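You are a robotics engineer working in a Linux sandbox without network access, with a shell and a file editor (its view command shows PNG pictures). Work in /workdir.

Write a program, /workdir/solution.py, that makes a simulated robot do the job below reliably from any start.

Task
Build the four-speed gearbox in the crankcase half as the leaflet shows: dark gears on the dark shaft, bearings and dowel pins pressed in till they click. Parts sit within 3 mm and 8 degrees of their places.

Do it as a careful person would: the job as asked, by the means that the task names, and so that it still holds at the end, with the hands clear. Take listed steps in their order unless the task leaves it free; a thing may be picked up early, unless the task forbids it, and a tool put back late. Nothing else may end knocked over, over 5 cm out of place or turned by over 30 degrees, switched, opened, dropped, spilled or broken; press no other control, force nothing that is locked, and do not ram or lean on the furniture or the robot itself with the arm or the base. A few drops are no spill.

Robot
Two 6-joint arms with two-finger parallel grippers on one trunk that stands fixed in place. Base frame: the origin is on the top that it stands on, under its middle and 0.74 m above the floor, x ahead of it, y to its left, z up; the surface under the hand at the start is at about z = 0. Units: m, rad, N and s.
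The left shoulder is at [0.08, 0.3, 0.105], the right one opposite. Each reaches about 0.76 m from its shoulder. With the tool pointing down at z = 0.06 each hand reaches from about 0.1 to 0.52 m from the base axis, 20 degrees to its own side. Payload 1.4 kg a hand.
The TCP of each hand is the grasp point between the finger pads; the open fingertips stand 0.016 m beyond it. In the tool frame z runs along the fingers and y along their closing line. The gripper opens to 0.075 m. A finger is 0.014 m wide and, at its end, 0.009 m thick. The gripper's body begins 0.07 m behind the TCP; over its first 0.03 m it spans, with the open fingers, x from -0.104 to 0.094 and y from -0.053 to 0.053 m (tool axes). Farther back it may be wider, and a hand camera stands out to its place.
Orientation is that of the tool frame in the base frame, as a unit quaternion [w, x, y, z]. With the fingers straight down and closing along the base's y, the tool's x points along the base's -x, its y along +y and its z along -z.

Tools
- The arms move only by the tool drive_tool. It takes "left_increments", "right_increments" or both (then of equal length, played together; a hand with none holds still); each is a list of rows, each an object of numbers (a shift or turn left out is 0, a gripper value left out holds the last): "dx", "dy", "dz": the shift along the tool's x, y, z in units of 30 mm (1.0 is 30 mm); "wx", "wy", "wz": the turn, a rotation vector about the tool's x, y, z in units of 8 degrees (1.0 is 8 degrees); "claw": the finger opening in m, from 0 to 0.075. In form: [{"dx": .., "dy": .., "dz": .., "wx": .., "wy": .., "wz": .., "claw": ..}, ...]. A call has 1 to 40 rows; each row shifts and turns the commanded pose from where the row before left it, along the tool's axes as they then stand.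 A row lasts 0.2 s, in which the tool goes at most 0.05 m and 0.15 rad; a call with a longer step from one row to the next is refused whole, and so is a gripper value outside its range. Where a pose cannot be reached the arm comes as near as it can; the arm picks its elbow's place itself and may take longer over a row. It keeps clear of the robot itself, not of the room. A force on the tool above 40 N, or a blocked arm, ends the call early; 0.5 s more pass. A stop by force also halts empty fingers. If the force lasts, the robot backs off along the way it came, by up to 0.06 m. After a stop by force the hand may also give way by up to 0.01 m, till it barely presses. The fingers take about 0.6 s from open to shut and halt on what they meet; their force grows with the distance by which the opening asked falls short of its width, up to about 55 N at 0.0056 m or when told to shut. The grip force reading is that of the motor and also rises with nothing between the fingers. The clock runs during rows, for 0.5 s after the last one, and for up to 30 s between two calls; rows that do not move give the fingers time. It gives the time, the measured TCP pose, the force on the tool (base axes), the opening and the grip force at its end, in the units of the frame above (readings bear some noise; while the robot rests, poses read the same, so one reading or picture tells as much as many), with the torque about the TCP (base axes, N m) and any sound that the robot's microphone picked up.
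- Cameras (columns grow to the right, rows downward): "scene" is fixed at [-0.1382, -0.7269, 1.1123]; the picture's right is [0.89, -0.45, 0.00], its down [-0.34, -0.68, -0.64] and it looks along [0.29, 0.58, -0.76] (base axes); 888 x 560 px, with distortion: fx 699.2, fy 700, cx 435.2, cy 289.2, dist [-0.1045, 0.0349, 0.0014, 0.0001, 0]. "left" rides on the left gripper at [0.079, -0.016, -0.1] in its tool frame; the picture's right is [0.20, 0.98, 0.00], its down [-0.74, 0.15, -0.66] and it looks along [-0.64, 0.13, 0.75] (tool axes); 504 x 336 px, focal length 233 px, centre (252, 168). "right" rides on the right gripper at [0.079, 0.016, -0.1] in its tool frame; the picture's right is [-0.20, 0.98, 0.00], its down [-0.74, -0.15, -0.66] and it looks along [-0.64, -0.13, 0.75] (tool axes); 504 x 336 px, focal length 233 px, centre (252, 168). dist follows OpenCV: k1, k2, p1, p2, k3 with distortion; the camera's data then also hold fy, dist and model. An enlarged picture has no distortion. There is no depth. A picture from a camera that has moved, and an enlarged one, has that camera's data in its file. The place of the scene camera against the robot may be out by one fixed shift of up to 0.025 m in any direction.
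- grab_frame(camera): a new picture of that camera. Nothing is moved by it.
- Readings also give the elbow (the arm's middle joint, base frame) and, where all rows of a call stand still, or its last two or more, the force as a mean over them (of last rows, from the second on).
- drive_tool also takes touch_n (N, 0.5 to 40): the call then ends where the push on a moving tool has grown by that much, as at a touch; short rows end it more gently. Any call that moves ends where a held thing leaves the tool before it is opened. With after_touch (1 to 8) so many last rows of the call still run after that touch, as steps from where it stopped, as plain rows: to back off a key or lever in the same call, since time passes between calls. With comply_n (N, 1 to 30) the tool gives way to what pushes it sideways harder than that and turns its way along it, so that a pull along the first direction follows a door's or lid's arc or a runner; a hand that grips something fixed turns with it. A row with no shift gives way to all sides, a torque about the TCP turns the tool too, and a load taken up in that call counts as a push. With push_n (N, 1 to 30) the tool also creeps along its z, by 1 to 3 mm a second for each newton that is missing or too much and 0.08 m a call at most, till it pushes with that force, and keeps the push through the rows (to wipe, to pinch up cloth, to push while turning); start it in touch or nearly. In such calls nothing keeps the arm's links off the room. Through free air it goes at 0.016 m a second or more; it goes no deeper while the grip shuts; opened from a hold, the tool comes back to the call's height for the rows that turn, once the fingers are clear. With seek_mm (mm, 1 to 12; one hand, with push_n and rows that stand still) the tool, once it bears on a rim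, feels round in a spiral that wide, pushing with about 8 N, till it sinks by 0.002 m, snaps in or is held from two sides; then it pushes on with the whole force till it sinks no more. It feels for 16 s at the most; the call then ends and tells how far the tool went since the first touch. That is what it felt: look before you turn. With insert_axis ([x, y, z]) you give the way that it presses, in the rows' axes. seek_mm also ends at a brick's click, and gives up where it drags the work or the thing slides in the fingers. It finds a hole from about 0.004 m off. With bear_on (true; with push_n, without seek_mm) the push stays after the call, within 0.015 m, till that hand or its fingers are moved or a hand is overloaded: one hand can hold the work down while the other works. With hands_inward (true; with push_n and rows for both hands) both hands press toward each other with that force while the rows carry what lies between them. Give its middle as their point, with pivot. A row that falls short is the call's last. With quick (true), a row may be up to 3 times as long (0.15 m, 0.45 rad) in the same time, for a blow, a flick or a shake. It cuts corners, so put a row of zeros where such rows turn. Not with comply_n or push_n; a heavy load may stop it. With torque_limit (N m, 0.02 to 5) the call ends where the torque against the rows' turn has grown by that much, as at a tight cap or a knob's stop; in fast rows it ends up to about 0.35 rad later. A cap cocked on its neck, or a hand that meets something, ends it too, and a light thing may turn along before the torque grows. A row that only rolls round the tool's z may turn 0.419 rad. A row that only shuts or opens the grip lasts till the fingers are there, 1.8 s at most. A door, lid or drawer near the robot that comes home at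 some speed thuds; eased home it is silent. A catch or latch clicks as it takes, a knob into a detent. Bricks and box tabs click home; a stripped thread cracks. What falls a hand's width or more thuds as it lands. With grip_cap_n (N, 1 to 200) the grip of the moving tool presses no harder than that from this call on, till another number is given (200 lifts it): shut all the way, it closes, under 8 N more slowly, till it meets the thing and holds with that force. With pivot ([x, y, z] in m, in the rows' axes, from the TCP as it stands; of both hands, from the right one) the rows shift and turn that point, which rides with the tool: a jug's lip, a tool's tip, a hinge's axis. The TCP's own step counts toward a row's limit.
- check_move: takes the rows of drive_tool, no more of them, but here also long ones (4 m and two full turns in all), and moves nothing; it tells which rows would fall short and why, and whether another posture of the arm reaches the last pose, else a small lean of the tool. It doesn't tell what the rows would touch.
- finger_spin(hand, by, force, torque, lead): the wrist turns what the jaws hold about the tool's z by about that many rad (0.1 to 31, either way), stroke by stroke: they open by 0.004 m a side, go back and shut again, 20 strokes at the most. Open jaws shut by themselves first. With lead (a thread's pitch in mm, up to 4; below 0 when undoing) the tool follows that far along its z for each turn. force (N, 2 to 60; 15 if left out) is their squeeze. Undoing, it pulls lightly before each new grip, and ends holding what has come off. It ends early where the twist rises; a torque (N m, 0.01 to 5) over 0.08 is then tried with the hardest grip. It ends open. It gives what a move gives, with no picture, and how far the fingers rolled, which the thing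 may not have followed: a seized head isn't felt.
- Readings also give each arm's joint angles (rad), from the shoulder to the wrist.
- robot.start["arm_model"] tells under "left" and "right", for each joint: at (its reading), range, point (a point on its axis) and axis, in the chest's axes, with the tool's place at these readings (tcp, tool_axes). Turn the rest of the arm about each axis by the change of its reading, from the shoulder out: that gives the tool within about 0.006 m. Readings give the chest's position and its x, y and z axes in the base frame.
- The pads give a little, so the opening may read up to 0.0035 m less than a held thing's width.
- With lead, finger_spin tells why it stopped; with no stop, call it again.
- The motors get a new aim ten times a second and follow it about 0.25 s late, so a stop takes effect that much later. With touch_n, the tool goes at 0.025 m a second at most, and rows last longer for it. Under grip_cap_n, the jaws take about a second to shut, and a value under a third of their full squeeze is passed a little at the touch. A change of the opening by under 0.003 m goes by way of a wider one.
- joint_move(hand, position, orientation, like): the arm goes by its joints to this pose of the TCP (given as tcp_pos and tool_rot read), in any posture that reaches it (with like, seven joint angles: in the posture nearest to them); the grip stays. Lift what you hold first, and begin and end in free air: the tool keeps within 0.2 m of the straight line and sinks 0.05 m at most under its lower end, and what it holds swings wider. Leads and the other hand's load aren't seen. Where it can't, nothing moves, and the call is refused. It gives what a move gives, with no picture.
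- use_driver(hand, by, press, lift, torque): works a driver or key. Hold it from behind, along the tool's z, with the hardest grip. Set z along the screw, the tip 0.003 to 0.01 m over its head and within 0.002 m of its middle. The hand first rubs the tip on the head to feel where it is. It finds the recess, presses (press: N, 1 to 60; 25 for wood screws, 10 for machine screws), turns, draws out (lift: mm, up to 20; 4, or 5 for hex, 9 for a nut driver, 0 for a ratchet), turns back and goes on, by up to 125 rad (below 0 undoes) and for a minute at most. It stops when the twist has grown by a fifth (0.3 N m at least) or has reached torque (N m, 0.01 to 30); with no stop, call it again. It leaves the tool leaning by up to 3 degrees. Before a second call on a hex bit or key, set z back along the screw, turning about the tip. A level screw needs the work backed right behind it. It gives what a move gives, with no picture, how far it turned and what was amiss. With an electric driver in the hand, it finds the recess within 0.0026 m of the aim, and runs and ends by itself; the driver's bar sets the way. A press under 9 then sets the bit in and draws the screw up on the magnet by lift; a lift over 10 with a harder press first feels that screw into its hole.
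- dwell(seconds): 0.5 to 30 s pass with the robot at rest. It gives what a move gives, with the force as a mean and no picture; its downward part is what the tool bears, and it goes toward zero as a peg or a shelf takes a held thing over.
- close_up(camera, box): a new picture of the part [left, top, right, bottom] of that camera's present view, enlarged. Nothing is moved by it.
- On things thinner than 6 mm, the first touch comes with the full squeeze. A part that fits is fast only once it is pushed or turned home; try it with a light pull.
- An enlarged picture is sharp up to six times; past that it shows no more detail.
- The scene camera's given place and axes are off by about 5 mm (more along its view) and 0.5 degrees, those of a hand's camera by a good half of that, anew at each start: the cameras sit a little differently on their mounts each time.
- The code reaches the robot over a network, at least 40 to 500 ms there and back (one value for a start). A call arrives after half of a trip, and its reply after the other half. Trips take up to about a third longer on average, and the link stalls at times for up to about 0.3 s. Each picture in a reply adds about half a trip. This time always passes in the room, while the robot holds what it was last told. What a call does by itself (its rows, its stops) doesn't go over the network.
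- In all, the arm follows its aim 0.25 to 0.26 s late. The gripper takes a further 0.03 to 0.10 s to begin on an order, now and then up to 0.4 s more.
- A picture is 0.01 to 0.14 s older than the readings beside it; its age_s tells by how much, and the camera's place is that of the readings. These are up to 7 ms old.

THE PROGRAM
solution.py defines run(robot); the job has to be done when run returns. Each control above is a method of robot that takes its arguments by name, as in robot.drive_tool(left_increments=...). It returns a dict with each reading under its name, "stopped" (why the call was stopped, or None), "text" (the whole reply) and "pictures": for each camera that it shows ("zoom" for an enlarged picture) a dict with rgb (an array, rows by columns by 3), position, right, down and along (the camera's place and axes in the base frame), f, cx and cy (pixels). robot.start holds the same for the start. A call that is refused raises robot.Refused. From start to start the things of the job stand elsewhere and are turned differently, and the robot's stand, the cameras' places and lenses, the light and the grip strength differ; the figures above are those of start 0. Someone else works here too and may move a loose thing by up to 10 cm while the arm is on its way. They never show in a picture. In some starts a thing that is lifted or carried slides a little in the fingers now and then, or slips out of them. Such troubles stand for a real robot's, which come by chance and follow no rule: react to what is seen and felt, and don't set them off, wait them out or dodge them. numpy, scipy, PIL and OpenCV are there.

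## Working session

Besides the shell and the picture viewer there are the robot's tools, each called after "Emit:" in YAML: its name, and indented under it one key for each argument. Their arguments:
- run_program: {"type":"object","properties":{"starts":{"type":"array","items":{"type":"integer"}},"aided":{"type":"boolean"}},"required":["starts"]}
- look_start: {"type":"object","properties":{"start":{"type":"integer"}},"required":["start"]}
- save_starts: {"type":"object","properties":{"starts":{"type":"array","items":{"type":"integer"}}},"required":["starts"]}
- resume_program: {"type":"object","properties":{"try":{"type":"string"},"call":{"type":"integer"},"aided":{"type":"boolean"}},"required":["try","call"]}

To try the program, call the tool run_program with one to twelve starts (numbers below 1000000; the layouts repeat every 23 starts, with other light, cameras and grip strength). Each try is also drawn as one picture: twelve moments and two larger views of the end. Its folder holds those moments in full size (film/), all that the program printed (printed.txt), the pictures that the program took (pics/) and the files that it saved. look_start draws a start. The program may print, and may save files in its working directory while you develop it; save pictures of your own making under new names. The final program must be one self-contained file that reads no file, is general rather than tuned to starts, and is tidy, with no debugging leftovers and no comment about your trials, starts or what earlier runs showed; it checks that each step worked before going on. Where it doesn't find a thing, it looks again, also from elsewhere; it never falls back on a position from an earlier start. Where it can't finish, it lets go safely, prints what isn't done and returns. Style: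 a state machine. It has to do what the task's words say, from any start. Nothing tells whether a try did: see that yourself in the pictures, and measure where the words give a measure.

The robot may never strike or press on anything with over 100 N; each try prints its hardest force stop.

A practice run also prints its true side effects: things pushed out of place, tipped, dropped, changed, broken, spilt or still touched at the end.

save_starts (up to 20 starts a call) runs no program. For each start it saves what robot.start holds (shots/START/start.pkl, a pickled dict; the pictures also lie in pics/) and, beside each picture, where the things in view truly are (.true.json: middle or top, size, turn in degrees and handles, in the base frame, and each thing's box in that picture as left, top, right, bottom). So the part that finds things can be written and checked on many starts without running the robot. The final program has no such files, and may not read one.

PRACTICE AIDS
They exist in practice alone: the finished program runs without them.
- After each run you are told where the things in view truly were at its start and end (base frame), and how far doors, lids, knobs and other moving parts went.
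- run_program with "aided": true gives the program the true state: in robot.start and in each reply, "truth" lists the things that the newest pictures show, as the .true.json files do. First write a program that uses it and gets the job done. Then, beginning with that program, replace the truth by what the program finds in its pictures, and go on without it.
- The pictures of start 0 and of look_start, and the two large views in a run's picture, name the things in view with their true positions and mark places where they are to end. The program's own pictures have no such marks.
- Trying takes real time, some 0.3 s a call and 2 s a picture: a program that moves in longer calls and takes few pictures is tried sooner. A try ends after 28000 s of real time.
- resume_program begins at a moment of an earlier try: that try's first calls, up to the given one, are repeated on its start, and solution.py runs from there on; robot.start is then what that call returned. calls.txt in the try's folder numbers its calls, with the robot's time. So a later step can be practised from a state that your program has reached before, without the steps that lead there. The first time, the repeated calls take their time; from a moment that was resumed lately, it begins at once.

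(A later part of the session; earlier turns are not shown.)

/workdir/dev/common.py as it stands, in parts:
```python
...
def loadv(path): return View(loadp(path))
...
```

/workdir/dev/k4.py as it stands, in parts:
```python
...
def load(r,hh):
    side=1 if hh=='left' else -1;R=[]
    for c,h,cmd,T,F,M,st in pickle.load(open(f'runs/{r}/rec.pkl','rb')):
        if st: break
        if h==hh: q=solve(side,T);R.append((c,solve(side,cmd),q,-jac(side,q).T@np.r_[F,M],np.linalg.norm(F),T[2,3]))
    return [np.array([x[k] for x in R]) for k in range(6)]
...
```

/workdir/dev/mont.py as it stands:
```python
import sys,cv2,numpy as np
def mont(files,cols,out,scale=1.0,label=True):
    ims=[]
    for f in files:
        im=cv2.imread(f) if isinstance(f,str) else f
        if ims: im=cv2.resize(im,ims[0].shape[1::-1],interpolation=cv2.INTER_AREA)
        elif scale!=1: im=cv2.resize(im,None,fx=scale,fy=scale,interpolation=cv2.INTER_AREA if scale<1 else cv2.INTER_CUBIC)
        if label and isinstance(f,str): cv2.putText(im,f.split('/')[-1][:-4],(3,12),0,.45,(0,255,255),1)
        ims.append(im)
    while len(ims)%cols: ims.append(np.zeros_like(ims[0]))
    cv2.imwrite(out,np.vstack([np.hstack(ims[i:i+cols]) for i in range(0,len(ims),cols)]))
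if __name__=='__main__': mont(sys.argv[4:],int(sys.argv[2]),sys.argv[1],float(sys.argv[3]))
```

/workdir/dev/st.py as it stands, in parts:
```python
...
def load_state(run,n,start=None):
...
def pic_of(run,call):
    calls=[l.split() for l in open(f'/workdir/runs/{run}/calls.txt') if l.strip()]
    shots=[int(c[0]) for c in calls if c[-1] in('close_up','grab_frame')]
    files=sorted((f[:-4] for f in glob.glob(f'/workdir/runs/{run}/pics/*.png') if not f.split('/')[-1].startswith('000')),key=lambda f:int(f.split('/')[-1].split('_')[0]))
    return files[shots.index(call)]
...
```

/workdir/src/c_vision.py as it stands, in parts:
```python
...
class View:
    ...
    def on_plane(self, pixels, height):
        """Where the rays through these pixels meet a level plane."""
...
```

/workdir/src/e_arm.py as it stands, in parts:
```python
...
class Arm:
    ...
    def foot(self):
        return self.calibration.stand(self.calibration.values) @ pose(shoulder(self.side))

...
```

```bash
cd /workdir && tail -c +9000 runs/014_start5/log.txt | cut -c1-220 | grep -v "rival\|TEXT" | head -230
```

```text
 [ 0.9 -0.3  0.8] [ 0.3 -0.  -1.9] at [353.3  98.4  26.8] z [-0.1 -0.2]
 150  341.9     . drive r 20  p [353.  -28.5 180.8] F [0.7 2.3 0.5] w 74.8 0.0  {'stops so far': 1}
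 151  341.9   fit Case q0.77 n833 d [ 1.9 -1.2  0. ] [ 0.   0.2 -0.4] at [354.3  97.5   0. ] z [ 0.2 -0. ]
 152  341.9   fit bearing q0.89 n212 d [-0.1  0.1  1.1] [-0.1  0.  -2.8] at [352.4  98.8  27.1] z [0.1 0. ]
 152  341.9    truth [360. 102.  31.] tilt 0 z [26. 35.]
 152  341.9 PRESS 
 153  347.8     . drive r 19  p [365.3  97.5  81.9] F [-3.  -3.1 -0.7] w 11.9 0.0  {'stops so far': 1}
 154  347.8   fit Case q0.74 n775 d [-0.8 -1.6 -0.2] [0.  0.1 0.2] at [351.6  97.2  -0.2] z [ 0.1 -0. ]
 155  349.7     . drive r 4  p [363.1  95.3  55.1] F [ 0.3 -0.2  0. ] w 11.9 0.0  {'stops so far': 1}
 156  350.8     . drive r 2  p [363.3  95.6  60.3] F [ 1.4  1.3 -0.4] w 11.9 0.0  {'stops so far': 1}
 156  350.8   centre True 1 [-0.6 -0.3] h -0.8
 157  352.4     . drive r 5  p [363.5  95.5  58.6] F [-2.  -3.2  0.1] w 11.9 0.0  {'stops so far': 1}
 157  352.4   lower [ 0.6 -0.   6.5] aim 0.0 F [-2.  -3.2  0.1]
 158  353.8     . drive r 4  p [361.3  94.   50.9] F [ 0.  -1.5  9.7] w 11.9 0.2  {'stops so far': 1}
 158  353.8   bear 10 [ 0.  -1.5  9.7] [355.9  96.3  50.9] False
 159  355.2     . drive r 4  p [361.4  93.   49.2] F [-2.6 -1.4 16.1] w 11.9 0.1  {'stops so far': 1}
 159  355.2   bear 17 [-2.6 -1.4 16.1] [356.   95.3  49.2] False
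 160  356.5     . drive r 4  p [358.9  92.4  46.5] F [-1.6  0.7 24.4] w 11.9 0.0  {'stops so far': 1}
 160  356.5   bear 23 [-1.6  0.7 24.4] [353.6  94.7  46.5] False
 161  357.9     . drive r 4  p [356.7  93.1  41.1] F [-0.5 -0.8 26.7] w 11.9 0.2  {'stops so far': 1}
 161  357.9   bear 28 [-0.5 -0.8 26.7] [351.4  95.4  41.1] False
 162  359.2     . drive r 4  p [360.5  95.5  51.7] F [-1.3 -1.3  4.2] w 12.0 0.5 stopped in row 4 (right hand): the arm was blocked (hand on something outside); the commanded pose is now the measured one {'stops so far':
 162  359.2   EXC Interrupted('stopped in row 4 (right hand): the arm was blocked (hand on something outside); the commanded pose is now the measured one') ['press:2107', 'press:983', 'bear:2322', 'bear:970', 'command:90
 162  359.2 RECOVER 
 163  360.0     . drive r 1  p [361.1  95.4  52.7] F [-1.1 -2.3  2.3] w 12.0 0.0  {'stops so far': 2}
 164  361.0     . drive r 1  p [360.3  92.9  53.1] F [-1.  -1.1  2.9] w 19.7 0.0  {'stops so far': 2}
 165  363.0     . drive r 7  p [357.3  88.8  62.3] F [-0.2 -1.6 -1.4] w 19.8 0.0  {'stops so far': 2}
 166  363.8 CHECK 
 167  363.8   fit Case q0.73 n802 d [-0.6  0.8  0.6] [ 0.1 -0.   0.1] at [351.8  99.5   0.6] z [-0.  -0.1]
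 168  363.8   fit bearing q0.46 n186 d [ 0.  -0.4  1.4] [ 0.1  4.  -5.7] at [352.5  98.4  27.4] z [ 3.6 -1.8]
 168  363.8    truth [360. 102.  31.] tilt 0 z [26. 35.]
 168  363.8 PRESS 
 169  367.3     . drive r 5  p [363.3  95.9  82.6] F [-2.6 -3.4 -0.8] w 11.9 0.1  {'stops so far': 2}
 170  367.3   fit Case q0.74 n813 d [0.8 0.2 0.3] [ 0.2  0.  -0.1] at [353.2  99.    0.3] z [ 0.  -0.2]
 171  369.4     . drive r 4  p [363.9  97.   65.5] F [-0.1  0.4  0.3] w 11.9 0.1  {'stops so far': 2}
 172  370.3     . drive r 2  p [363.4  97.4  65.5] F [-1.8 -3.2 -0.9] w 11.9 0.1  {'stops so far': 2}
 173  371.3     . drive r 2  p [363.3  97.8  65.6] F [-1.3 -1.6  0. ] w 11.9 0.0  {'stops so far': 2}
 174  372.3     . drive r 2  p [364.1  99.1  65.1] F [-2.3 -3.4 -1.2] w 11.9 0.1  {'stops so far': 2}
 175  373.4     . drive r 2  p [364.2  99.   65.2] F [ 0.7 -0.4  0.4] w 11.9 0.0  {'stops so far': 2}
 176  374.4     . drive r 2  p [363.2  97.   64.6] F [-1.  -2.6 -0.6] w 11.9 0.1  {'stops so far': 2}
 177  375.4     . drive r 2  p [363.   97.   63.5] F [-0.8 -1.6  0.3] w 11.9 0.1  {'stops so far': 2}
 177  375.4   centre True 6 [-0.5  0.4] h 1.6
 178  377.2     . drive r 6  p [362.6  96.7  57.7] F [-0.2 -1.7  0.5] w 11.9 0.2  {'stops so far': 2}
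 178  377.2   lower [-0.4  0.4  4.8] aim 0.0 F [-0.2 -1.7  0.5]
 179  378.6     . drive r 4  p [362.3  95.   51. ] F [-1.1 -3.3  9.9] w 11.7 0.0  {'stops so far': 2}
 179  378.6   bear 10 [-1.1 -3.3  9.9] [356.8  96.5  50.3] False
 180  380.0     . drive r 4  p [361.4  94.2  49.4] F [-2.8  0.2 19. ] w 11.7 0.0  {'stops so far': 2}
 180  380.0   bear 17 [-2.8  0.2 19. ] [355.9  95.7  48.7] False
 181  381.4     . drive r 4  p [358.2  94.5  47.1] F [-0.8  0.1 22.1] w 11.7 0.1  {'stops so far': 2}
 181  381.4   bear 23 [-0.8  0.1 22.1] [352.8  96.1  46.3] False
 182  382.7     . drive r 4  p [356.8  94.4  41.1] F [ 0.4 -2.7 25.1] w 11.7 0.0  {'stops so far': 2}
 182  382.7   bear 28 [ 0.4 -2.7 25.1] [351.4  96.   40.3] False
 183  384.0     . drive r 4  p [361.3  96.1  52.5] F [-1.2  0.1  4.7] w 11.7 0.3 stopped in row 4 (right hand): the arm was blocked (hand on something outside); the commanded pose is now the measured one {'stops so far':
 183  384.0   EXC Interrupted('stopped in row 4 (right hand): the arm was blocked (hand on something outside); the commanded pose is now the measured one') ['press:2107', 'press:983', 'bear:2322', 'bear:970', 'command:90
 183  384.0 RECOVER 
 184  384.8     . drive r 1  p [361.7  96.2  53. ] F [-0.3  0.2  2.9] w 11.7 0.1  {'stops so far': 3}
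 185  385.7     . drive r 1  p [360.5  93.1  53.2] F [ 0.  -1.   3.4] w 19.6 0.0  {'stops so far': 3}
 186  387.7     . drive r 7  p [358.2  89.9  63.2] F [-1.2 -1.4 -0.7] w 19.6 0.1  {'stops so far': 3}
 187  388.5 CHECK 
 188  388.5   fit Case q0.73 n749 d [-0.8  0.2 -0.3] [-0.   0.   0.1] at [351.6  98.9  -0.3] z [0. 0.]
 189  388.5   fit bearing q0.68 n183 d [-0.1  0.1  1.1] [ 0.1 -0.3  0.6] at [352.3  98.9  27.1] z [-0.3  0. ]
 189  388.5    truth [360. 102.  31.] tilt 0 z [26. 35.]
 189  388.5 CHOOSE ('main shaft', 'main')
 189  388.5   plan right  cost 3.0 tilt 30.0 spin 12.0 from [454.6 -61. ] 
 189  388.5 APPROACH 
 191  398.4     . drive r 33  p [457.9 -57.  140.3] F [2.2 2.4 1.8] w 30.7 0.1  {'stops so far': 3}
 192  398.4   fit main shaft q0.74 n212 d [ 2.5 -1.9 -0.8] [-0.3  1.5 -4. ] at [457.  -62.9   5.2] z [1.5 0.2]
 193  398.4    truth [462. -58.  54.] tilt 0 z [  6. 102.]
 193  398.4 GRASP 
 194  400.3     . drive r 3  p [461.7 -59.5 129. ] F [1.2 1.3 0.5] w 30.7 0.0  {'stops so far': 3}
 194  400.3   centre True 0 [-0.1  1.1] h 2.6
 195  402.1     . drive r 5  p [461.6 -59.5 100.1] F [0.2 0.9 0.1] w 30.7 0.1  {'stops so far': 3}
 196  402.1   fit main shaft q0.60 n220 d [-0.3  0.2  0.9] [-0.1  0.3 16.1] at [458.5 -61.9   6.9] z [0.3 0.2]
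 197  403.6     . drive r 2  p [461.2 -58.8  99.4] F [-1.7  0.1 -0.8] w 30.7 0.1  {'stops so far': 3}
 198  404.5     . drive r 2  p [461.3 -58.9  99.9] F [0.8 0.2 0. ] w 30.7 0.1  {'stops so far': 3}
 199  405.5     . drive r 2  p [461.5 -59.2  99.5] F [-0.3  0.2 -0.5] w 30.7 0.1  {'stops so far': 3}
 199  405.5   centre True 3 [-0.3  0.8] h 0.4
 200  406.5     . drive r 1  p [461.6 -59.   99.5] F [-1.8 -0.6  0.1] w 15.9 57.2  {'stops so far': 3}
 201  408.1     . drive r 5  p [461.8 -59.3 123.2] F [-2.8 -3.  -3.2] w 15.9 56.3  {'stops so far': 3}
 202  408.1   fit main shaft q0.63 n184 d [-2.4  0.2 -1.9] [ -0.1   3.  -16. ] at [456.1 -62.5  28.1] z [3.1 0.4]
 203  409.5     . drive r 2  p [461.3 -60.4 123.4] F [-2.7 -1.9 -3. ] w 15.9 57.1  {'stops so far': 3}
 203  409.5   TEST DROP
 204  410.4     . drive r 1  p [463.9 -58.7 128.9] F [-1.1 -0.4 -0.7] w 28.0 0.0  {'stops so far': 3}
 205  411.4     . drive r 1  p [463.9 -58.7 128.9] F [-1.6 -1.5 -1.5] w 0.3 43.9  {'stops so far': 3}
 205  411.4   EXC Interrupted('the part has slipped out') ['grip:988', 'send:1597']
 205  411.4 RECOVER 
 206  412.2     . drive r 1  p [464.  -58.6 129. ] F [-1.6 -0.3 -0.8] w 0.3 44.3  {'stops so far': 3}
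 207  413.1     . drive r 1  p [464.1 -58.6 129.1] F [-1.5 -1.  -1.2] w 24.0 0.1  {'stops so far': 3}
 208  415.1     . drive r 7  p [466.5 -57.8 163.4] F [-2.9 -2.5 -2.3] w 24.0 0.0  {'stops so far': 3}
 209  415.9 CHOOSE ('main shaft', 'main')
 209  415.9 SEARCH 
 210  418.4     . drive r 9  p [ 358.7 -124.1  179.5] F [2.6 3.3 1.6] w 74.9 0.0  {'stops so far': 3}
 211  418.4   detect 3 main shaft LYING [475.   4.] 67
 212  430.5     . drive r 13  p [ 451.7 -188.7  179.5] F [-2.8 -1.  -1.9] w 74.9 0.0  {'stops so far': 3}
 213  430.5   detect 2 
 214  440.0     . drive r 20  p [350.4 -13.5 180.4] F [2.2 0.7 1.5] w 74.9 0.0  {'stops so far': 3}
 215  440.0   detect 2 
 216  450.1     . drive r 29  p [  28.9 -529.1  376.7] F [ 0.3 -0.2 -2.3] w 74.9 0.0  {'stops so far': 3}
 217  453.7     . drive l 15  p [ 33.  527.7 380.2] F [ 0.3 -0.2 -1.7] w 45.6 0.1  {'stops so far': 3}
 218  453.7   detect 2 
 219  453.7   detect 2 blue bright gear [217. 118.] 195
 220  453.7   detect 2 
 221  453.7   detect 2 
 222  453.7   detect 2 
 223  453.7   detect 2 spacer ring [462. 361.] 73
 224  490.8     . drive l 15  p [249.3 428.9 378.2] F [-0.5  0.4 -1.3] w 45.6 0.0  {'stops so far': 3}
 225  494.4     . drive r 15  p [ 249.2 -429.4  377.5] F [-0.2 -0.5 -2. ] w 74.9 0.1  {'stops so far': 3}
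 226  494.4   detect 2 
 227  494.4   detect 2 blue bright gear [217. 118.] 195
 228  494.4   detect 2 spacer ring [283. 437.] 85
 229  494.4   detect 2 
 230  494.4   detect 2 
 231  494.4   detect 2 spacer ring [462. 361.] 73
 232  530.5     . drive r 16  p [ 208.4 -247.4  152.8] F [1.2 0.1 1.3] w 74.9 0.1  {'stops so far': 3}
 233  530.5   detect 2 
 234  538.9     . drive r 16  p [ 246.1 -430.3  378.3] F [ 0.4  1.2 -2.3] w 74.9 0.1  {'stops so far': 3}
 235  542.1     . drive l 13  p [150.1 436.9 151.3] F [1.4 1.3 0.9] w 74.9 0.3  {'stops so far': 3}
 236  542.1   detect 2 
 237  550.0     . drive l 16  p [215.6 273.6 147.7] F [1.3 0.  0.9] w 74.9 0.1  {'stops so far': 3}
 238  550.0   detect 2 blue bright gear [215. 121.] 81
 239  557.9     . drive l 15  p [250.1 429.3 379. ] F [-0.6 -1.  -1.6] w 74.9 0.1  {'stops so far': 3}
 240  563.0     . drive r 22  p [ 132.2 -164.5  153.5] F [-0.1  0.8  1.3] w 74.9 0.1  {'stops so far': 3}
 241  563.0   detect 2 
 242  571.5     . drive r 13  p [372.4 -39.5 181.3] F [-2.1 -2.6 -1.6] w 74.9 0.1  {'stops so far': 3}
 243  571.5   detect 2 
 244  580.0     . drive r 19  p [ 248.  -431.5  375.6] F [ 0.2  1.7 -3. ] w 74.9 0.0  {'stops so far': 3}
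 245  584.9     . drive l 21  p [136.  167.9 178.2] F [ 1.1 -0.7  1.3] w 74.9 0.1  {'stops so far': 3}
 246  584.9   detect 2 blue bright gear [219. 114.] 143; bronze bush [252. -12.] 79
 247  595.4     . drive l 21  p [248.6 427.7 377.9] F [ 0.2 -0.2 -2.6] w 74.9 0.0  {'stops so far': 3}
 248  598.9     . drive r 14  p [ 229.6 -276.9  151.4] F [ 1.8 -1.4  1.2] w 74.9 0.1  {'stops so far': 3}
 249  598.9   detect 2 
 250  606.2     . drive r 9  p [ 252.1 -157.1  181.1] F [-1.9 -1.8 -0.2] w 74.9 0.1  {'stops so far': 3}
 251  606.2   detect 2 
 252  615.5     . drive r 18  p [ 249.6 -429.3  377. ] F [ 1.1  0.6 -1.5] w 74.9 0.1  {'stops so far': 3}
 253  619.6     . drive l 17  p [249.4 173.  178.4] F [-0.5  0.6  1.4] w 74.9 0.0  {'stops so far': 3}
 254  619.6   detect 2 blue bright gear [218. 118.] 190; bronze bush [249.  -7.] 101
 255  627.5     . drive l 9  p [226.1 293.6 181.5] F [ 1.3 -1.   0.9] w 74.9 0.0  {'stops so far': 3}
 256  627.5   detect 2 
 257  633.9     . drive l 10  p [246.1 405.5 151.3] F [ 0.5 -0.5  0.3] w 74.9 0.0  {'stops so far': 3}
 258  633.9   detect 2 spacer ring [279. 439.] 82
 259  641.4     . drive l 14  p [248.7 425.6 378.7] F [-0.4 -0.9 -2.9] w 74.9 0.0  {'stops so far': 3}
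 260  645.1     . drive r 15  p [ 408.4 -271.9  154. ] F [0.9 0.4 1. ] w 74.9 0.0  {'stops so far': 3}
 261  645.1   detect 2 
 262  650.5     . drive r 9  p [ 418.6 -134.1  149.4] F [ 1.4 -0.2  0.4] w 74.9 0.1  {'stops so far': 3}
 263  650.5   detect 2 
 264  657.5     . drive r 18  p [ 248.6 -430.2  375.9] F [-0.6  1.5 -2. ] w 74.9 0.0  {'stops so far': 3}
 265  660.9     . drive l 14  p [405.9 284.4 154.6] F [-3.1 -0.1 -1.2] w 74.9 0.1  {'stops so far': 3}
 266  660.9   detect 2 spacer ring [459. 361.] 75
 267  667.5     . drive l 9  p [416. 422. 155.] F [-0.4 -0.5  0. ] w 74.9 0.0  {'stops so far': 3}
 268  667.5   detect 2 bronze bush [456. 362.] 87
 268  667.5   case [352.4  98.8   0. ] card [540.2  91.8   0. ] missing ['blue dark gear', 'bronze bush']
 268  667.5    main shaft LYING [475.   4.] 67; counter shaft [ 454. -116.] 66; kick shaft [ 244. -147.] 199; white bright gear [118.  81.] 177; red bright gear [351. 315.] 234; red dark gear [420. 274.] 112; yellow brig
 268  667.5 CHOOSE ('main shaft', 'main')
 269  678.7     . drive l 13  p [249.9 425.8 378.6] F [-0.2 -0.4 -2.7] w 74.9 0.0  {'stops so far': 3}
 269  678.7   plan right relay [180.  -72.1   0. ] False cost 9.5 tilt 122.5 spin 0.0 from [474.6   4.4] LYING
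 269  678.7 APPROACH 
 271  685.3     . drive r 26  p [497.3  21.8  58.8] F [3.7 2.2 0.3] w 31.1 0.1  {'stops so far': 3}
 272  685.3   fit main shaft q0.74 n123 d [-1.   1.8 -3.5] [ -0.8  -2.2 -16.3] at [436.3 -23.9   9.3] z [44.4 36.2]
 273  685.3    truth [478.   5.  10.] tilt 91 z [-4. 23.]
 273  685.3 GRASP 
 274  687.5     . drive r 2  p [498.5  22.4  47.2] F [3.  1.8 0.3] w 31.1 0.0  {'stops so far': 3}
 275  688.5     . drive r 2  p [499.4  22.1  46.9] F [-1.1 -0.6 -1.6] w 31.1 0.1  {'stops so far': 3}
 276  689.5     . drive r 2  p [499.   22.5  47.1] F [2.1 0.5 0.4] w 31.1 0.1  {'stops so far': 3}
 277  690.5     . drive r 2  p [501.9  23.4  48. ] F [ 1.7  1.  -0.5] w 31.1 0.0  {'stops so far': 3}
 278  691.4     . drive r 2  p [500.8  24.5  48. ] F [ 0.3  0.8 -0.2] w 31.1 0.0  {'stops so far': 3}
 278  691.4   centre True 4 [ 1.3 -0.5] h -2.9
 279  693.0     . drive r 5  p [499.2  25.3  26.6] F [ 0.3 -0.3  1.1] w 31.1 0.0  {'stops so far': 3}
 280  693.0   fit main shaft q0.61 n142 d [-1.5 -0.9 -0.6] [-0.4 -0.8 37.5] at [435.  -24.9  12.2] z [44.4 36.2]
 281  694.5     . drive r 2  p [499.4  24.9  26.2] F [-1.3 -0.2  0.6] w 31.1 0.2  {'stops so far': 3}
 282  695.5     . drive r 2  p [499.2  24.   23.2] F [-2.5 -2.2 -1. ] w 31.1 0.1  {'stops so far': 3}
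 283  696.5     . drive r 2  p [499.4  23.7  23.1] F [-1.5 -1.7  0.3] w 31.1 0.1  {'stops so far': 3}
 284  697.5     . drive r 2  p [499.5  23.6  22.9] F [-1.   0.1  1.4] w 31.1 0.0  {'stops so far': 3}
 285  698.5     . drive r 2  p [499.   23.9  20.4] F [-1.1 -0.6  0.3] w 31.1 0.0  {'stops so far': 3}
 286  699.4     . drive r 2  p [499.6  23.2  20. ] F [-0.6 -0.4  0.4] w 31.1 0.0  {'stops so far': 3}
 287  700.4     . drive r 2  p [498.4  24.3  19.5] F [-1.9 -1.5 -0.7] w 31.1 0.2  {'stops so far': 3}
 287  700.4   centre False 7 [0.4 0.3] h 0.6
 288  701.4     . drive r 1  p [498.8  23.9  19.5] F [-2.4 -2.   0.4] w 15.7 57.1  {'stops so far': 3}
 289  703.0     . drive r 5  p [497.6  21.5  37.9] F [-0.3 -1.1 -2.6] w 15.7 56.7  {'stops so far': 3}
 290  703.0   fit main shaft q0.70 n104 d [ 0.7 -1.8 -1.2] [-1.4 -0.5  8.9] at [434.6 -28.6  31.9] z [44.  36.6]
 290  703.0   hold [ 67.8  -1.  -28.4] [-49.4   0.3] w 15.7 
 290  703.0 SET_DOWN 
 291  709.0     . drive r 22  p [184.  -44.5  41.9] F [ 0.6 -0.4 -1.3] w 15.8 56.8  {'stops so far': 3}
 292  709.0   fit main shaft q0.77 n105 d [-0.4 -1.6  1.5] [ 0.5  0.2 21.3] at [ 179.  -122.3   35.4] z [ 0.5 57.2]
 293  710.8     . drive r 4  p [184.1 -42.6  25. ] F [ 0.4  0.7 -0.8] w 15.8 56.8  {'stops so far': 3}
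 294  712.3     . drive r 5  p [184.3 -40.1  19.9] F [ 0.2 -0.4  0.8] w 15.8 57.3  {'stops so far': 3}
 294  712.3   contact line miss [0.4 1.5 1.5] F [ 0.2 -0.4  0.8]
 295  713.1     . drive r 1  p [184.7 -39.9  19.9] F [0.9 0.1 0.2] w 15.8 57.0  {'stops so far': 3}
 296  714.1     . drive r 1  p [184.5 -39.8  20. ] F [-0.3 -0.2 -0.3] w 25.8 0.0  {'stops so far': 3}
 297  716.5     . drive r 9  p [186.4 -40.   66.6] F [ 0.  -0.2 -1.6] w 25.8 0.0  {'stops so far': 3}
 297  716.5 CHOOSE ('main shaft', 'main')
 298  722.5     . drive r 26  p [ 249.5 -428.   375.6] F [ 0.  -0.4 -2.8] w 25.8 0.1  {'stops so far': 3}
 298  722.5   plan left  cost 3.4 tilt -54.5 spin 0.0 from [180.4 -70.7] LYING
 298  722.5 APPROACH 
 300  729.4     . drive l 27  p [177.3 -41.3  72.5] F [0.2 0.8 0.3] w 31.4 0.0  {'stops so far': 3}
 301  729.4   fit main shaft q0.73 n217 d [ 2.1 -3.8  4.9] [-0.6  0.2 -8. ] at [ 182.5 -122.4   17.7] z [-0.3 57.3]
 302  729.4    truth [192. -68.  10.] tilt 91 z [-5. 24.]
 302  729.4 GRASP 
 303  732.0     . drive l 3  p [180.4 -43.1  60.3] F [-0.4  0.1  0.1] w 31.4 0.1  {'stops so far': 3}
 304  733.0     . drive l 2  p [180.8 -44.5  61. ] F [-0.1 -0.6  0.3] w 31.4 0.0  {'stops so far': 3}
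 305  734.0     . drive l 2  p [182.3 -45.   61. ] F [-0.8 -0.5  0.3] w 31.4 0.1  {'stops so far': 3}
 306  735.0     . drive l 2  p [182.7 -44.8  60.9] F [ 0.4  0.9 -1.2] w 31.4 0.0  {'stops so far': 3}
 307  736.0     . drive l 2  p [182.7 -44.8  60.9] F [ 0.   0.7 -0.5] w 31.4 0.1  {'stops so far': 3}
 308  737.0     . drive l 2  p [183.9 -44.3  60.9] F [ 0.3  0.6 -0.4] w 31.4 0.1  {'stops so far': 3}
 308  737.0   centre True 5 [-0.8  0.1] h -0.7
 309  738.6     . drive l 5  p [182.5 -44.8  34. ] F [-0.9 -1.   0.8] w 31.4 0.1  {'stops so far': 3}
 310  738.6   fit main shaft q0.78 n217 d [2.5 0.1 0.2] [-1.2 -0.1  0.8] at [ 183.8 -118.9   13. ] z [-0.6 57.3]
 311  740.0     . drive l 2  p [183.2 -44.8  29.5] F [-0.2  2.5  1.3] w 31.4 0.2  {'stops so far': 3}
 312  741.0     . drive l 2  p [182.8 -45.1  29.8] F [-0.2  1.2  0.6] w 31.8 0.1  {'stops so far': 3}
 313  742.0     . drive l 2  p [186.1 -46.7  30.9] F [ 0.5  0.  -1.1] w 31.4 0.0  {'stops so far': 3}
 314  743.0     . drive l 2  p [185.7 -45.2  30.4] F [-0.4  0.4 -0.1] w 31.4 0.0  {'stops so far': 3}
 315  744.0     . drive l 2  p [185.8 -45.1  30. ] F [-0.9  2.5  1.2] w 31.4 0.0  {'stops so far': 3}
 315  744.0   centre True 5 [-0.6  0.1] h 0.2
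 316  745.0     . drive l 1  p [184.  -45.6  29.8] F [0.  0.5 1.3] w 15.5 56.5  {'stops so far': 3}
 317  746.5     . drive l 5  p [183.6 -39.   46.3] F [ 0.2 -0.5 -4.2] w 15.5 57.0  {'stops so far': 3}
 318  746.5   fit main shaft q0.68 n115 d [-2.1 -0.4 -0.6] [-1.4 -0.6 -1.4] at [ 182.4 -112.7   26.6] z [-0.9 57.3]
 318  746.5   hold [-64.3   0.2  57.1] [46.3 -0.1] w 15.5 
 318  746.5 CARRY 
 319  755.1     . drive l 37  p [356.9 147.7 136.1] F [-0.1  0.2 -1.5] w 15.5 56.6  {'stops so far': 3}
 320  755.1   fit Case q0.81 n586 d [-2.6  0.1 -0.7] [-0.4  0.3  0.3] at [349.8  98.9  -0.7] z [0.3 0.4]
 321  755.1   fit main shaft q0.56 n114 d [-0.   0.3 -1.9] [ 0.9 -0.2 27.2] at [356.4 141.4  51.1] z [-1.5 -2.4]
 321  755.1   fit main shaft q0.57 n112 d [-0.1  0.3 -2.4] [ 0.9 -0.2 27.3] at [356.4 141.4  50.6] z [-1.5 -2.5]
 322  758.1     . drive l 3  p [354.8 149.4 120. ] F [ 0.1 -1.2 -1.9] w 15.5 57.3  {'stops so far': 3}
 322  758.1   hold [-65.9   0.2  58. ] [46.8  0.3] w 15.5 short 0.0 spin 83.7
 322  758.1 ALIGN 
 323  759.1     . drive l 2  p [354.7 148.8 122. ] F [ 0.2  0.  -2.3] w 15.5 57.1  {'stops so far': 3}
 324  760.1     . drive l 2  p [354.8 148.1 121.5] F [ 0.3 -0.3 -2. ] w 15.5 57.3  {'stops so far': 3}
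 325  761.0     . drive l 2  p [355.3 147.9 121.3] F [-0.1  0.3 -1.9] w 15.5 56.7  {'stops so far': 3}
 326  762.0     . drive l 2  p [354.9 147.5 124. ] F [ 0.8  0.4 -2.5] w 15.5 56.8  {'stops so far': 3}
 326  762.0   centre True 4 [ 1.1 -1.2] h -1.6
 327  762.0   fit Case q0.81 n617 d [-0.6 -1.2  0.7] [-0.3 -0.1 -0.2] at [351.9  97.6   0.7] z [-0.1  0.3]
```

```bash
cd /workdir && cat dev/common.py dev/pv.py dev/ov.py; ls shots/5 shots/5/pics; python3 - <<'E'
import json
for c in ('scene','left','right'):
    try:
        d=json.load(open(f'/workdir/shots/5/pics/000_{c}.true.json'))
        for t in (d if isinstance(d,list) else d.get('things',d)): print(c,t['name'],t.get('centre'),t.get('box'))
    except Exception as e: print(c,e)
E
cat runs/014_start5/printed.txt | tail -5; tail -30 runs/014_start5/log.txt | cut -c1-200
```

```text
import sys,pickle,json,glob,time
sys.path.insert(0,'/workdir/dev')
for _f in sorted(glob.glob('/workdir/src/*.py')): exec(compile(open(_f).read(),_f,'exec'))
np.set_printoptions(precision=2,suppress=True,linewidth=170)
from mont import mont
def loadp(path):
    j=json.load(open(path+'.json'));j['rgb']=cv2.imread(path+'.png')[...,::-1].copy();return j
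def loadv(path): return View(loadp(path))
def draw(v,F,P,up=1,col=(255,0,255),im=None):
    if im is None: im=cv2.resize(np.clip(v.rgb[...,::-1],0,255).astype(np.uint8),None,fx=up,fy=up,interpolation=cv2.INTER_CUBIC)
    for u in (v.project(apply(F,P))+.5)*up-.5:
        if abs(u).max()<5000: cv2.circle(im,(int(u[0]*8),int(u[1]*8)),6,col,-1,cv2.LINE_AA,3)
    return im
TRUE={'shaft bearing':'bearing','dark main shaft':'main shaft','bright counter shaft':'counter shaft','kick starter shaft':'kick shaft','white-ringed bright gear':'white bright gear',
'red-ringed bright gear':'red bright gear','red-ringed dark gear':'red dark gear','yellow-ringed bright gear':'yellow bright gear','yellow-ringed dark gear':'yellow dark gear',
'blue-ringed bright gear':'blue bright gear','blue-ringed dark gear':'blue dark gear','spacer ring':'spacer ring','bronze bush':'bronze bush','shift drum':'shift drum','dowel pin':'dowel pin'}
from st import *
run=sys.argv[1];ims=[]
for c in sys.argv[2:]:
    im=cv2.resize(cv2.imread(pic_of(run,int(c))+'.png'),(600,400));cv2.putText(im,c,(3,14),0,.5,(0,255,0),1);ims.append(im)
mont(ims,min(3,len(ims)),'/workdir/dev/a.png')
import sys,glob,cv2
sys.path.insert(0,'/workdir/dev')
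from mont import mont
run=sys.argv[1];ims=[]
for c in sys.argv[2:]:
    f=sorted(glob.glob(f'/workdir/runs/{run}/ov/{int(c):04d}_*.jpg'))
    if f:
        im=cv2.resize(cv2.imread(f[0]),(600,400));cv2.putText(im,c,(3,14),0,.5,(0,255,0),1);ims.append(im)
mont(ims,min(3,len(ims)),'/workdir/dev/a.png')
shots/5:
pics
start.pkl

shots/5/pics:
000_left.json
000_left.png
000_left.true.json
000_right.json
000_right.png
000_right.true.json
000_scene.json
000_scene.png
000_scene.true.json
scene dark main shaft [0.462, -0.058, 0.054] [591, 275, 615, 316]
scene bright counter shaft [0.462, -0.113, 0.054] [618, 301, 642, 339]
scene shift drum [0.553, -0.156, 0.041] [671, 295, 702, 332]
scene kick starter shaft [0.253, -0.145, 0.055] [526, 396, 553, 441]
scene white-ringed bright gear [0.125, 0.083, 0.008] [355, 349, 397, 388]
scene red-ringed bright gear [0.357, 0.317, 0.008] [391, 191, 421, 217]
scene red-ringed dark gear [0.425, 0.276, 0.008] [440, 191, 460, 208]
scene yellow-ringed bright gear [0.464, 0.359, 0.008] [426, 152, 445, 174]
scene yellow-ringed dark gear [0.286, 0.433, 0.008] [326, 174, 348, 193]
scene blue-ringed bright gear [0.224, 0.12, 0.008] [399, 305, 426, 330]
scene spacer ring [0.498, -0.294, 0.005] None
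scene bronze bush [0.256, -0.004, 0.007] [469, 351, 486, 369]
scene spacer ring [0.313, -0.052, 0.005] [517, 353, 535, 370]
scene bronze bush [0.2, -0.181, 0.007] [519, 460, 538, 480]
scene shaft bearing [0.172, -0.254, 0.005] [536, 512, 557, 533]
scene dowel pin [0.35, -0.177, 0.011] [597, 400, 607, 412]
left dark main shaft [0.462, -0.058, 0.054] None
left bright counter shaft [0.462, -0.113, 0.054] None
left shift drum [0.553, -0.156, 0.041] None
left kick starter shaft [0.253, -0.145, 0.055] None
left white-ringed bright gear [0.125, 0.083, 0.008] None
left red-ringed bright gear [0.357, 0.317, 0.008] [263, 3, 332, 79]
left red-ringed dark gear [0.425, 0.276, 0.008] [214, 90, 249, 126]
left yellow-ringed bright gear [0.464, 0.359, 0.008] [277, 136, 317, 176]
left yellow-ringed dark gear [0.286, 0.433, 0.008] [454, 0, 504, 13]
left blue-ringed bright gear [0.224, 0.12, 0.008] None
left spacer ring [0.498, -0.294, 0.005] None
left bronze bush [0.256, -0.004, 0.007] None
left spacer ring [0.313, -0.052, 0.005] None
left bronze bush [0.2, -0.181, 0.007] None
left shaft bearing [0.172, -0.254, 0.005] None
left dowel pin [0.35, -0.177, 0.011] None
right dark main shaft [0.462, -0.058, 0.054] [485, 107, 504, 133]
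right bright counter shaft [0.462, -0.113, 0.054] [430, 116, 504, 190]
right shift drum [0.553, -0.156, 0.041] [375, 178, 398, 196]
right kick starter shaft [0.253, -0.145, 0.055] None
right white-ringed bright gear [0.125, 0.083, 0.008] None
right red-ringed bright gear [0.357, 0.317, 0.008] None
right red-ringed dark gear [0.425, 0.276, 0.008] None
right yellow-ringed bright gear [0.464, 0.359, 0.008] None
right yellow-ringed dark gear [0.286, 0.433, 0.008] None
right blue-ringed bright gear [0.224, 0.12, 0.008] None
right spacer ring [0.498, -0.294, 0.005] [256, 154, 277, 175]
right bronze bush [0.256, -0.004, 0.007] None
right spacer ring [0.313, -0.052, 0.005] None
right bronze bush [0.2, -0.181, 0.007] None
right shaft bearing [0.172, -0.254, 0.005] None
right dowel pin [0.35, -0.177, 0.011] [387, 0, 414, 11]
left 9 t 1880.1 real 3571
 870 1846.1     . drive r 18  p [ 249.2 -427.8  377.1] F [ 0.8  1.  -2.1] w 74.7 0.0  {'stops so far': 3}
 871 1850.4     . drive l 18  p [250.3 170.7 181.5] F [-0.1  0.4  1.2] w 75.0 0.0  {'stops so far': 3}
 872 1850.4   detect 1 blue bright gear [215. 118.] 194
 873 1853.6     . drive l 9  p [227.  291.7 181.3] F [ 0.7 -0.1  0.7] w 75.0 0.1  {'stops so far': 3}
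 874 1853.6   detect 1 
 875 1856.4     . drive l 10  p [239.  404.3 149. ] F [ 0.1 -0.7  0.6] w 75.0 0.0  {'stops so far': 3}
 876 1856.4   detect 1 
 877 1860.0     . drive l 14  p [249.  429.6 378. ] F [ 0.5 -1.3 -2.8] w 75.0 0.0  {'stops so far': 3}
 878 1863.4     . drive r 14  p [ 409.1 -268.6  152.9] F [ 0.4 -0.2  1.1] w 74.7 0.0  {'stops so far': 3}
 879 1863.4   detect 1 
 880 1866.0     . drive r 9  p [ 419.2 -132.3  152.6] F [ 0.2 -0.3  1.3] w 74.7 0.2  {'stops so far': 3}
 881 1866.0   detect 1 
 882 1870.5     . drive r 18  p [ 248.4 -429.4  378.2] F [-0.7  0.6 -2.4] w 74.7 0.0  {'stops so far': 3}
 883 1873.9     . drive l 14  p [405.5 287.6 150.8] F [-1.7  0.2 -1.5] w 75.0 0.0  {'stops so far': 3}
 884 1873.9   detect 1 
 885 1876.6     . drive l 9  p [410.  425.6 151.6] F [-2.3 -1.  -2.2] w 75.0 0.0  {'stops so far': 3}
 886 1876.6   detect 1 
 886 1876.6   case [352.4  98.8   0. ] card [540.2  91.8   0. ] missing ['blue dark gear']
 886 1876.6    blue bright gear [216. 117.] 203; spacer ring [305. -54.] 125; spacer ring [ 490. -297.] 117; bronze bush [ 185. -170.] 101; bronze bush [249.  -7.] 101; shift drum [ 545. -159.] 127; d
 886 1876.6 RETIRE 
 887 1880.1     . drive l 13  p [249.9 428.6 378.4] F [-0.5 -0.7 -1.8] w 75.0 0.0  {'stops so far': 3}
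 887 1880.1 Not done: blue dark gear (main) is not in place.
Not done: blue bright gear (counter) is not in place.
Not done: spacer ring (main) is not in place.
Not done: spacer ring (counter) is not in place.
Not done: bronze bush (main) is not in place.
Not done: bronze bush (counter) is not in place.
Not don
 887 1880.1 calib left [-1.3 -2.5 -2.9  1.5 -1.8 -0.1] [ 4.9 12.7 11.3 12.   7.3  8.4] [-0.   0.4  0.3  2.6 -1.2  1.2  0.2  0.6  0.1  0.  -0.3  0.   0.8] [ 4.8  1.  -3.7] [ 0.2 -1.   0. ]
 887 1880.1 calib right [-1.6 -3.  -6.3  6.2 -3.2  1.4] [ 4.6 11.3 12.9 13.1 11.3  9.7] [ 0.  -0.  -0.   0.2  0.7 -3.2 -0.2  0.1 -0.3 -0.1 -0.4  0.1  1.1] [-8.8  2.1 -2.5] [-0.2 -0.7 -0. ]
```

View /workdir/shots/5/pics/000_scene.png

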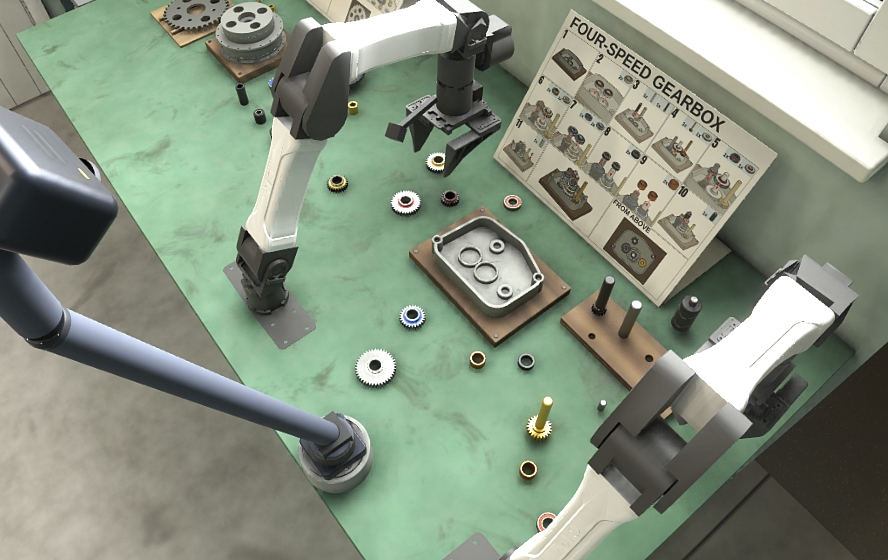

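```bash
cd /workdir/dev && python3 pv.py 014_start5 4 8 11 16 19 228 && ls ../runs/014_start5/ ../runs/014_start5/film | head -40; sed -n 1,12p ../runs/014_start5/calls.txt
```

```text
../runs/014_start5/:
calls.txt
film
film.png
log.txt
ov
pics
printed.txt
rec.pkl
solution.py
state00.pkl
state01.pkl
state02.pkl
state03.pkl
state04.pkl
state05.pkl
state06.pkl
state07.pkl
state08.pkl
state09.pkl
state10.pkl

../runs/014_start5/film:
00_0s.png
01_50s.png
02_108s.png
03_187s.png
04_269s.png
05_440s.png
06_616s.png
07_904s.png
08_1063s.png
09_1318s.png
10_1545s.png
11_1880s.png
1 5.3 s drive_tool
2 10.5 s drive_tool
3 10.6 s grab_frame
4 14.4 s close_up
5 14.8 s grab_frame
6 16.3 s close_up
7 24.4 s close_up
8 32.8 s close_up
9 40.7 s close_up
10 49.9 s close_up
11 60.1 s close_up
12 73.8 s drive_tool
```

View /workdir/dev/a.png

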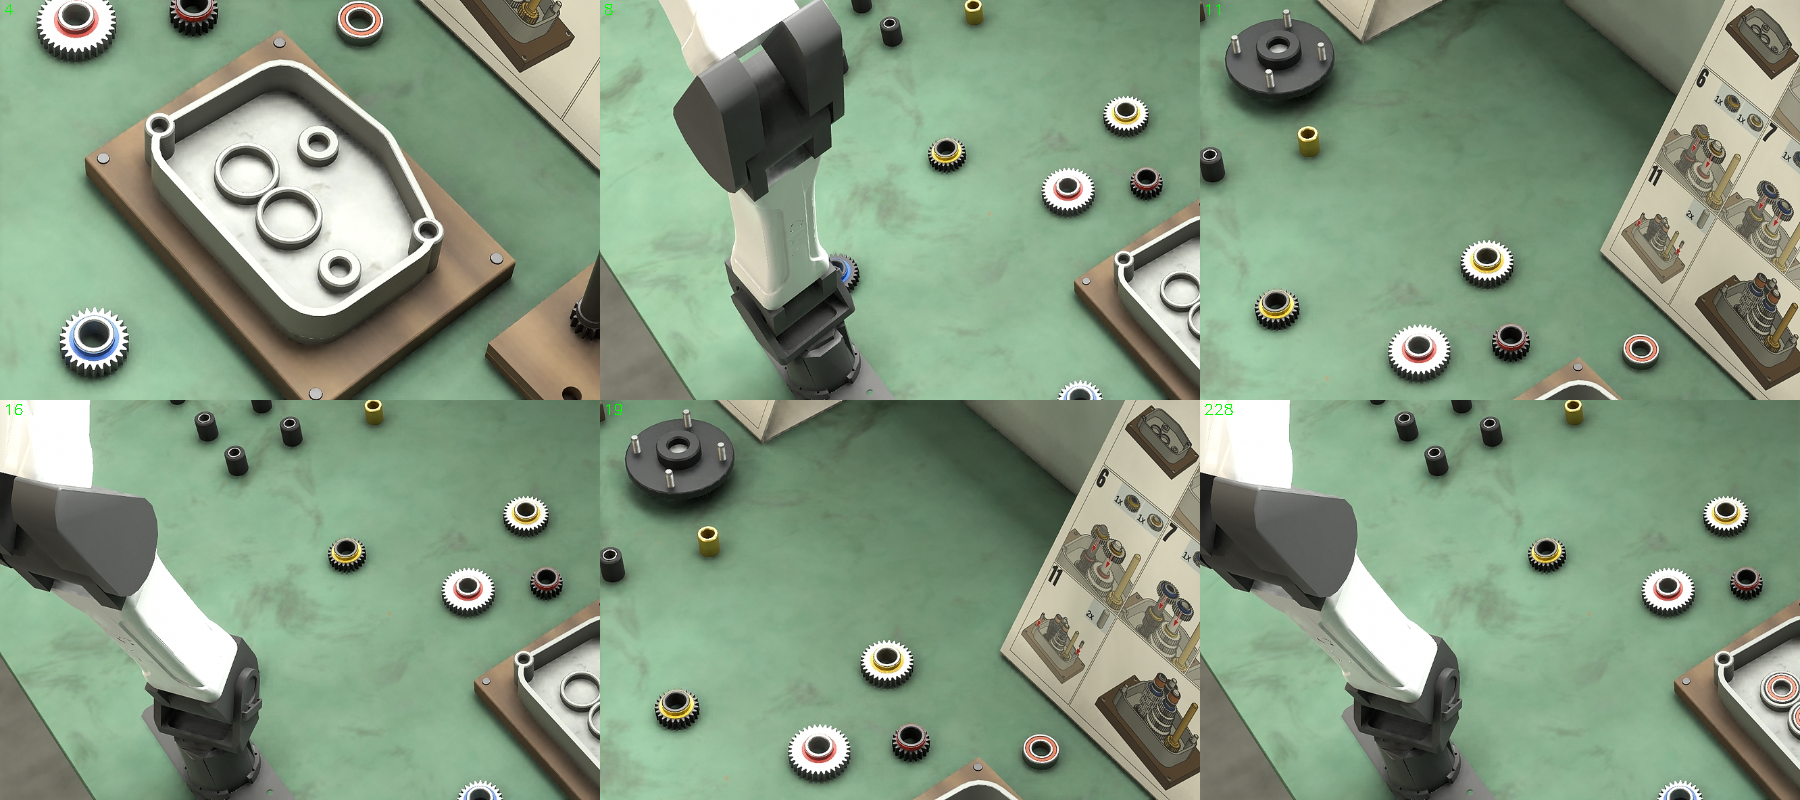

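```bash
cd /workdir/dev && python3 pv.py 014_start5 236 238 256 258 34 37 && python3 - <<'E'
from st import *
job=load_state('014_start5',0)
v=loadv(pic_of('014_start5',8));v.pose=job.lookout.whole.pose
print(v.size, v.on_plane(np.array([(843-600)/600*v.size[0],270/400*v.size[1]]),0.01))
print([h.foot[:3,3] for h in job.hands])
E
```

```text
[888 562] [0.12 0.37 0.01]
[array([0.06, 0.3 , 0.11]), array([ 0.05, -0.3 ,  0.1 ])]
```

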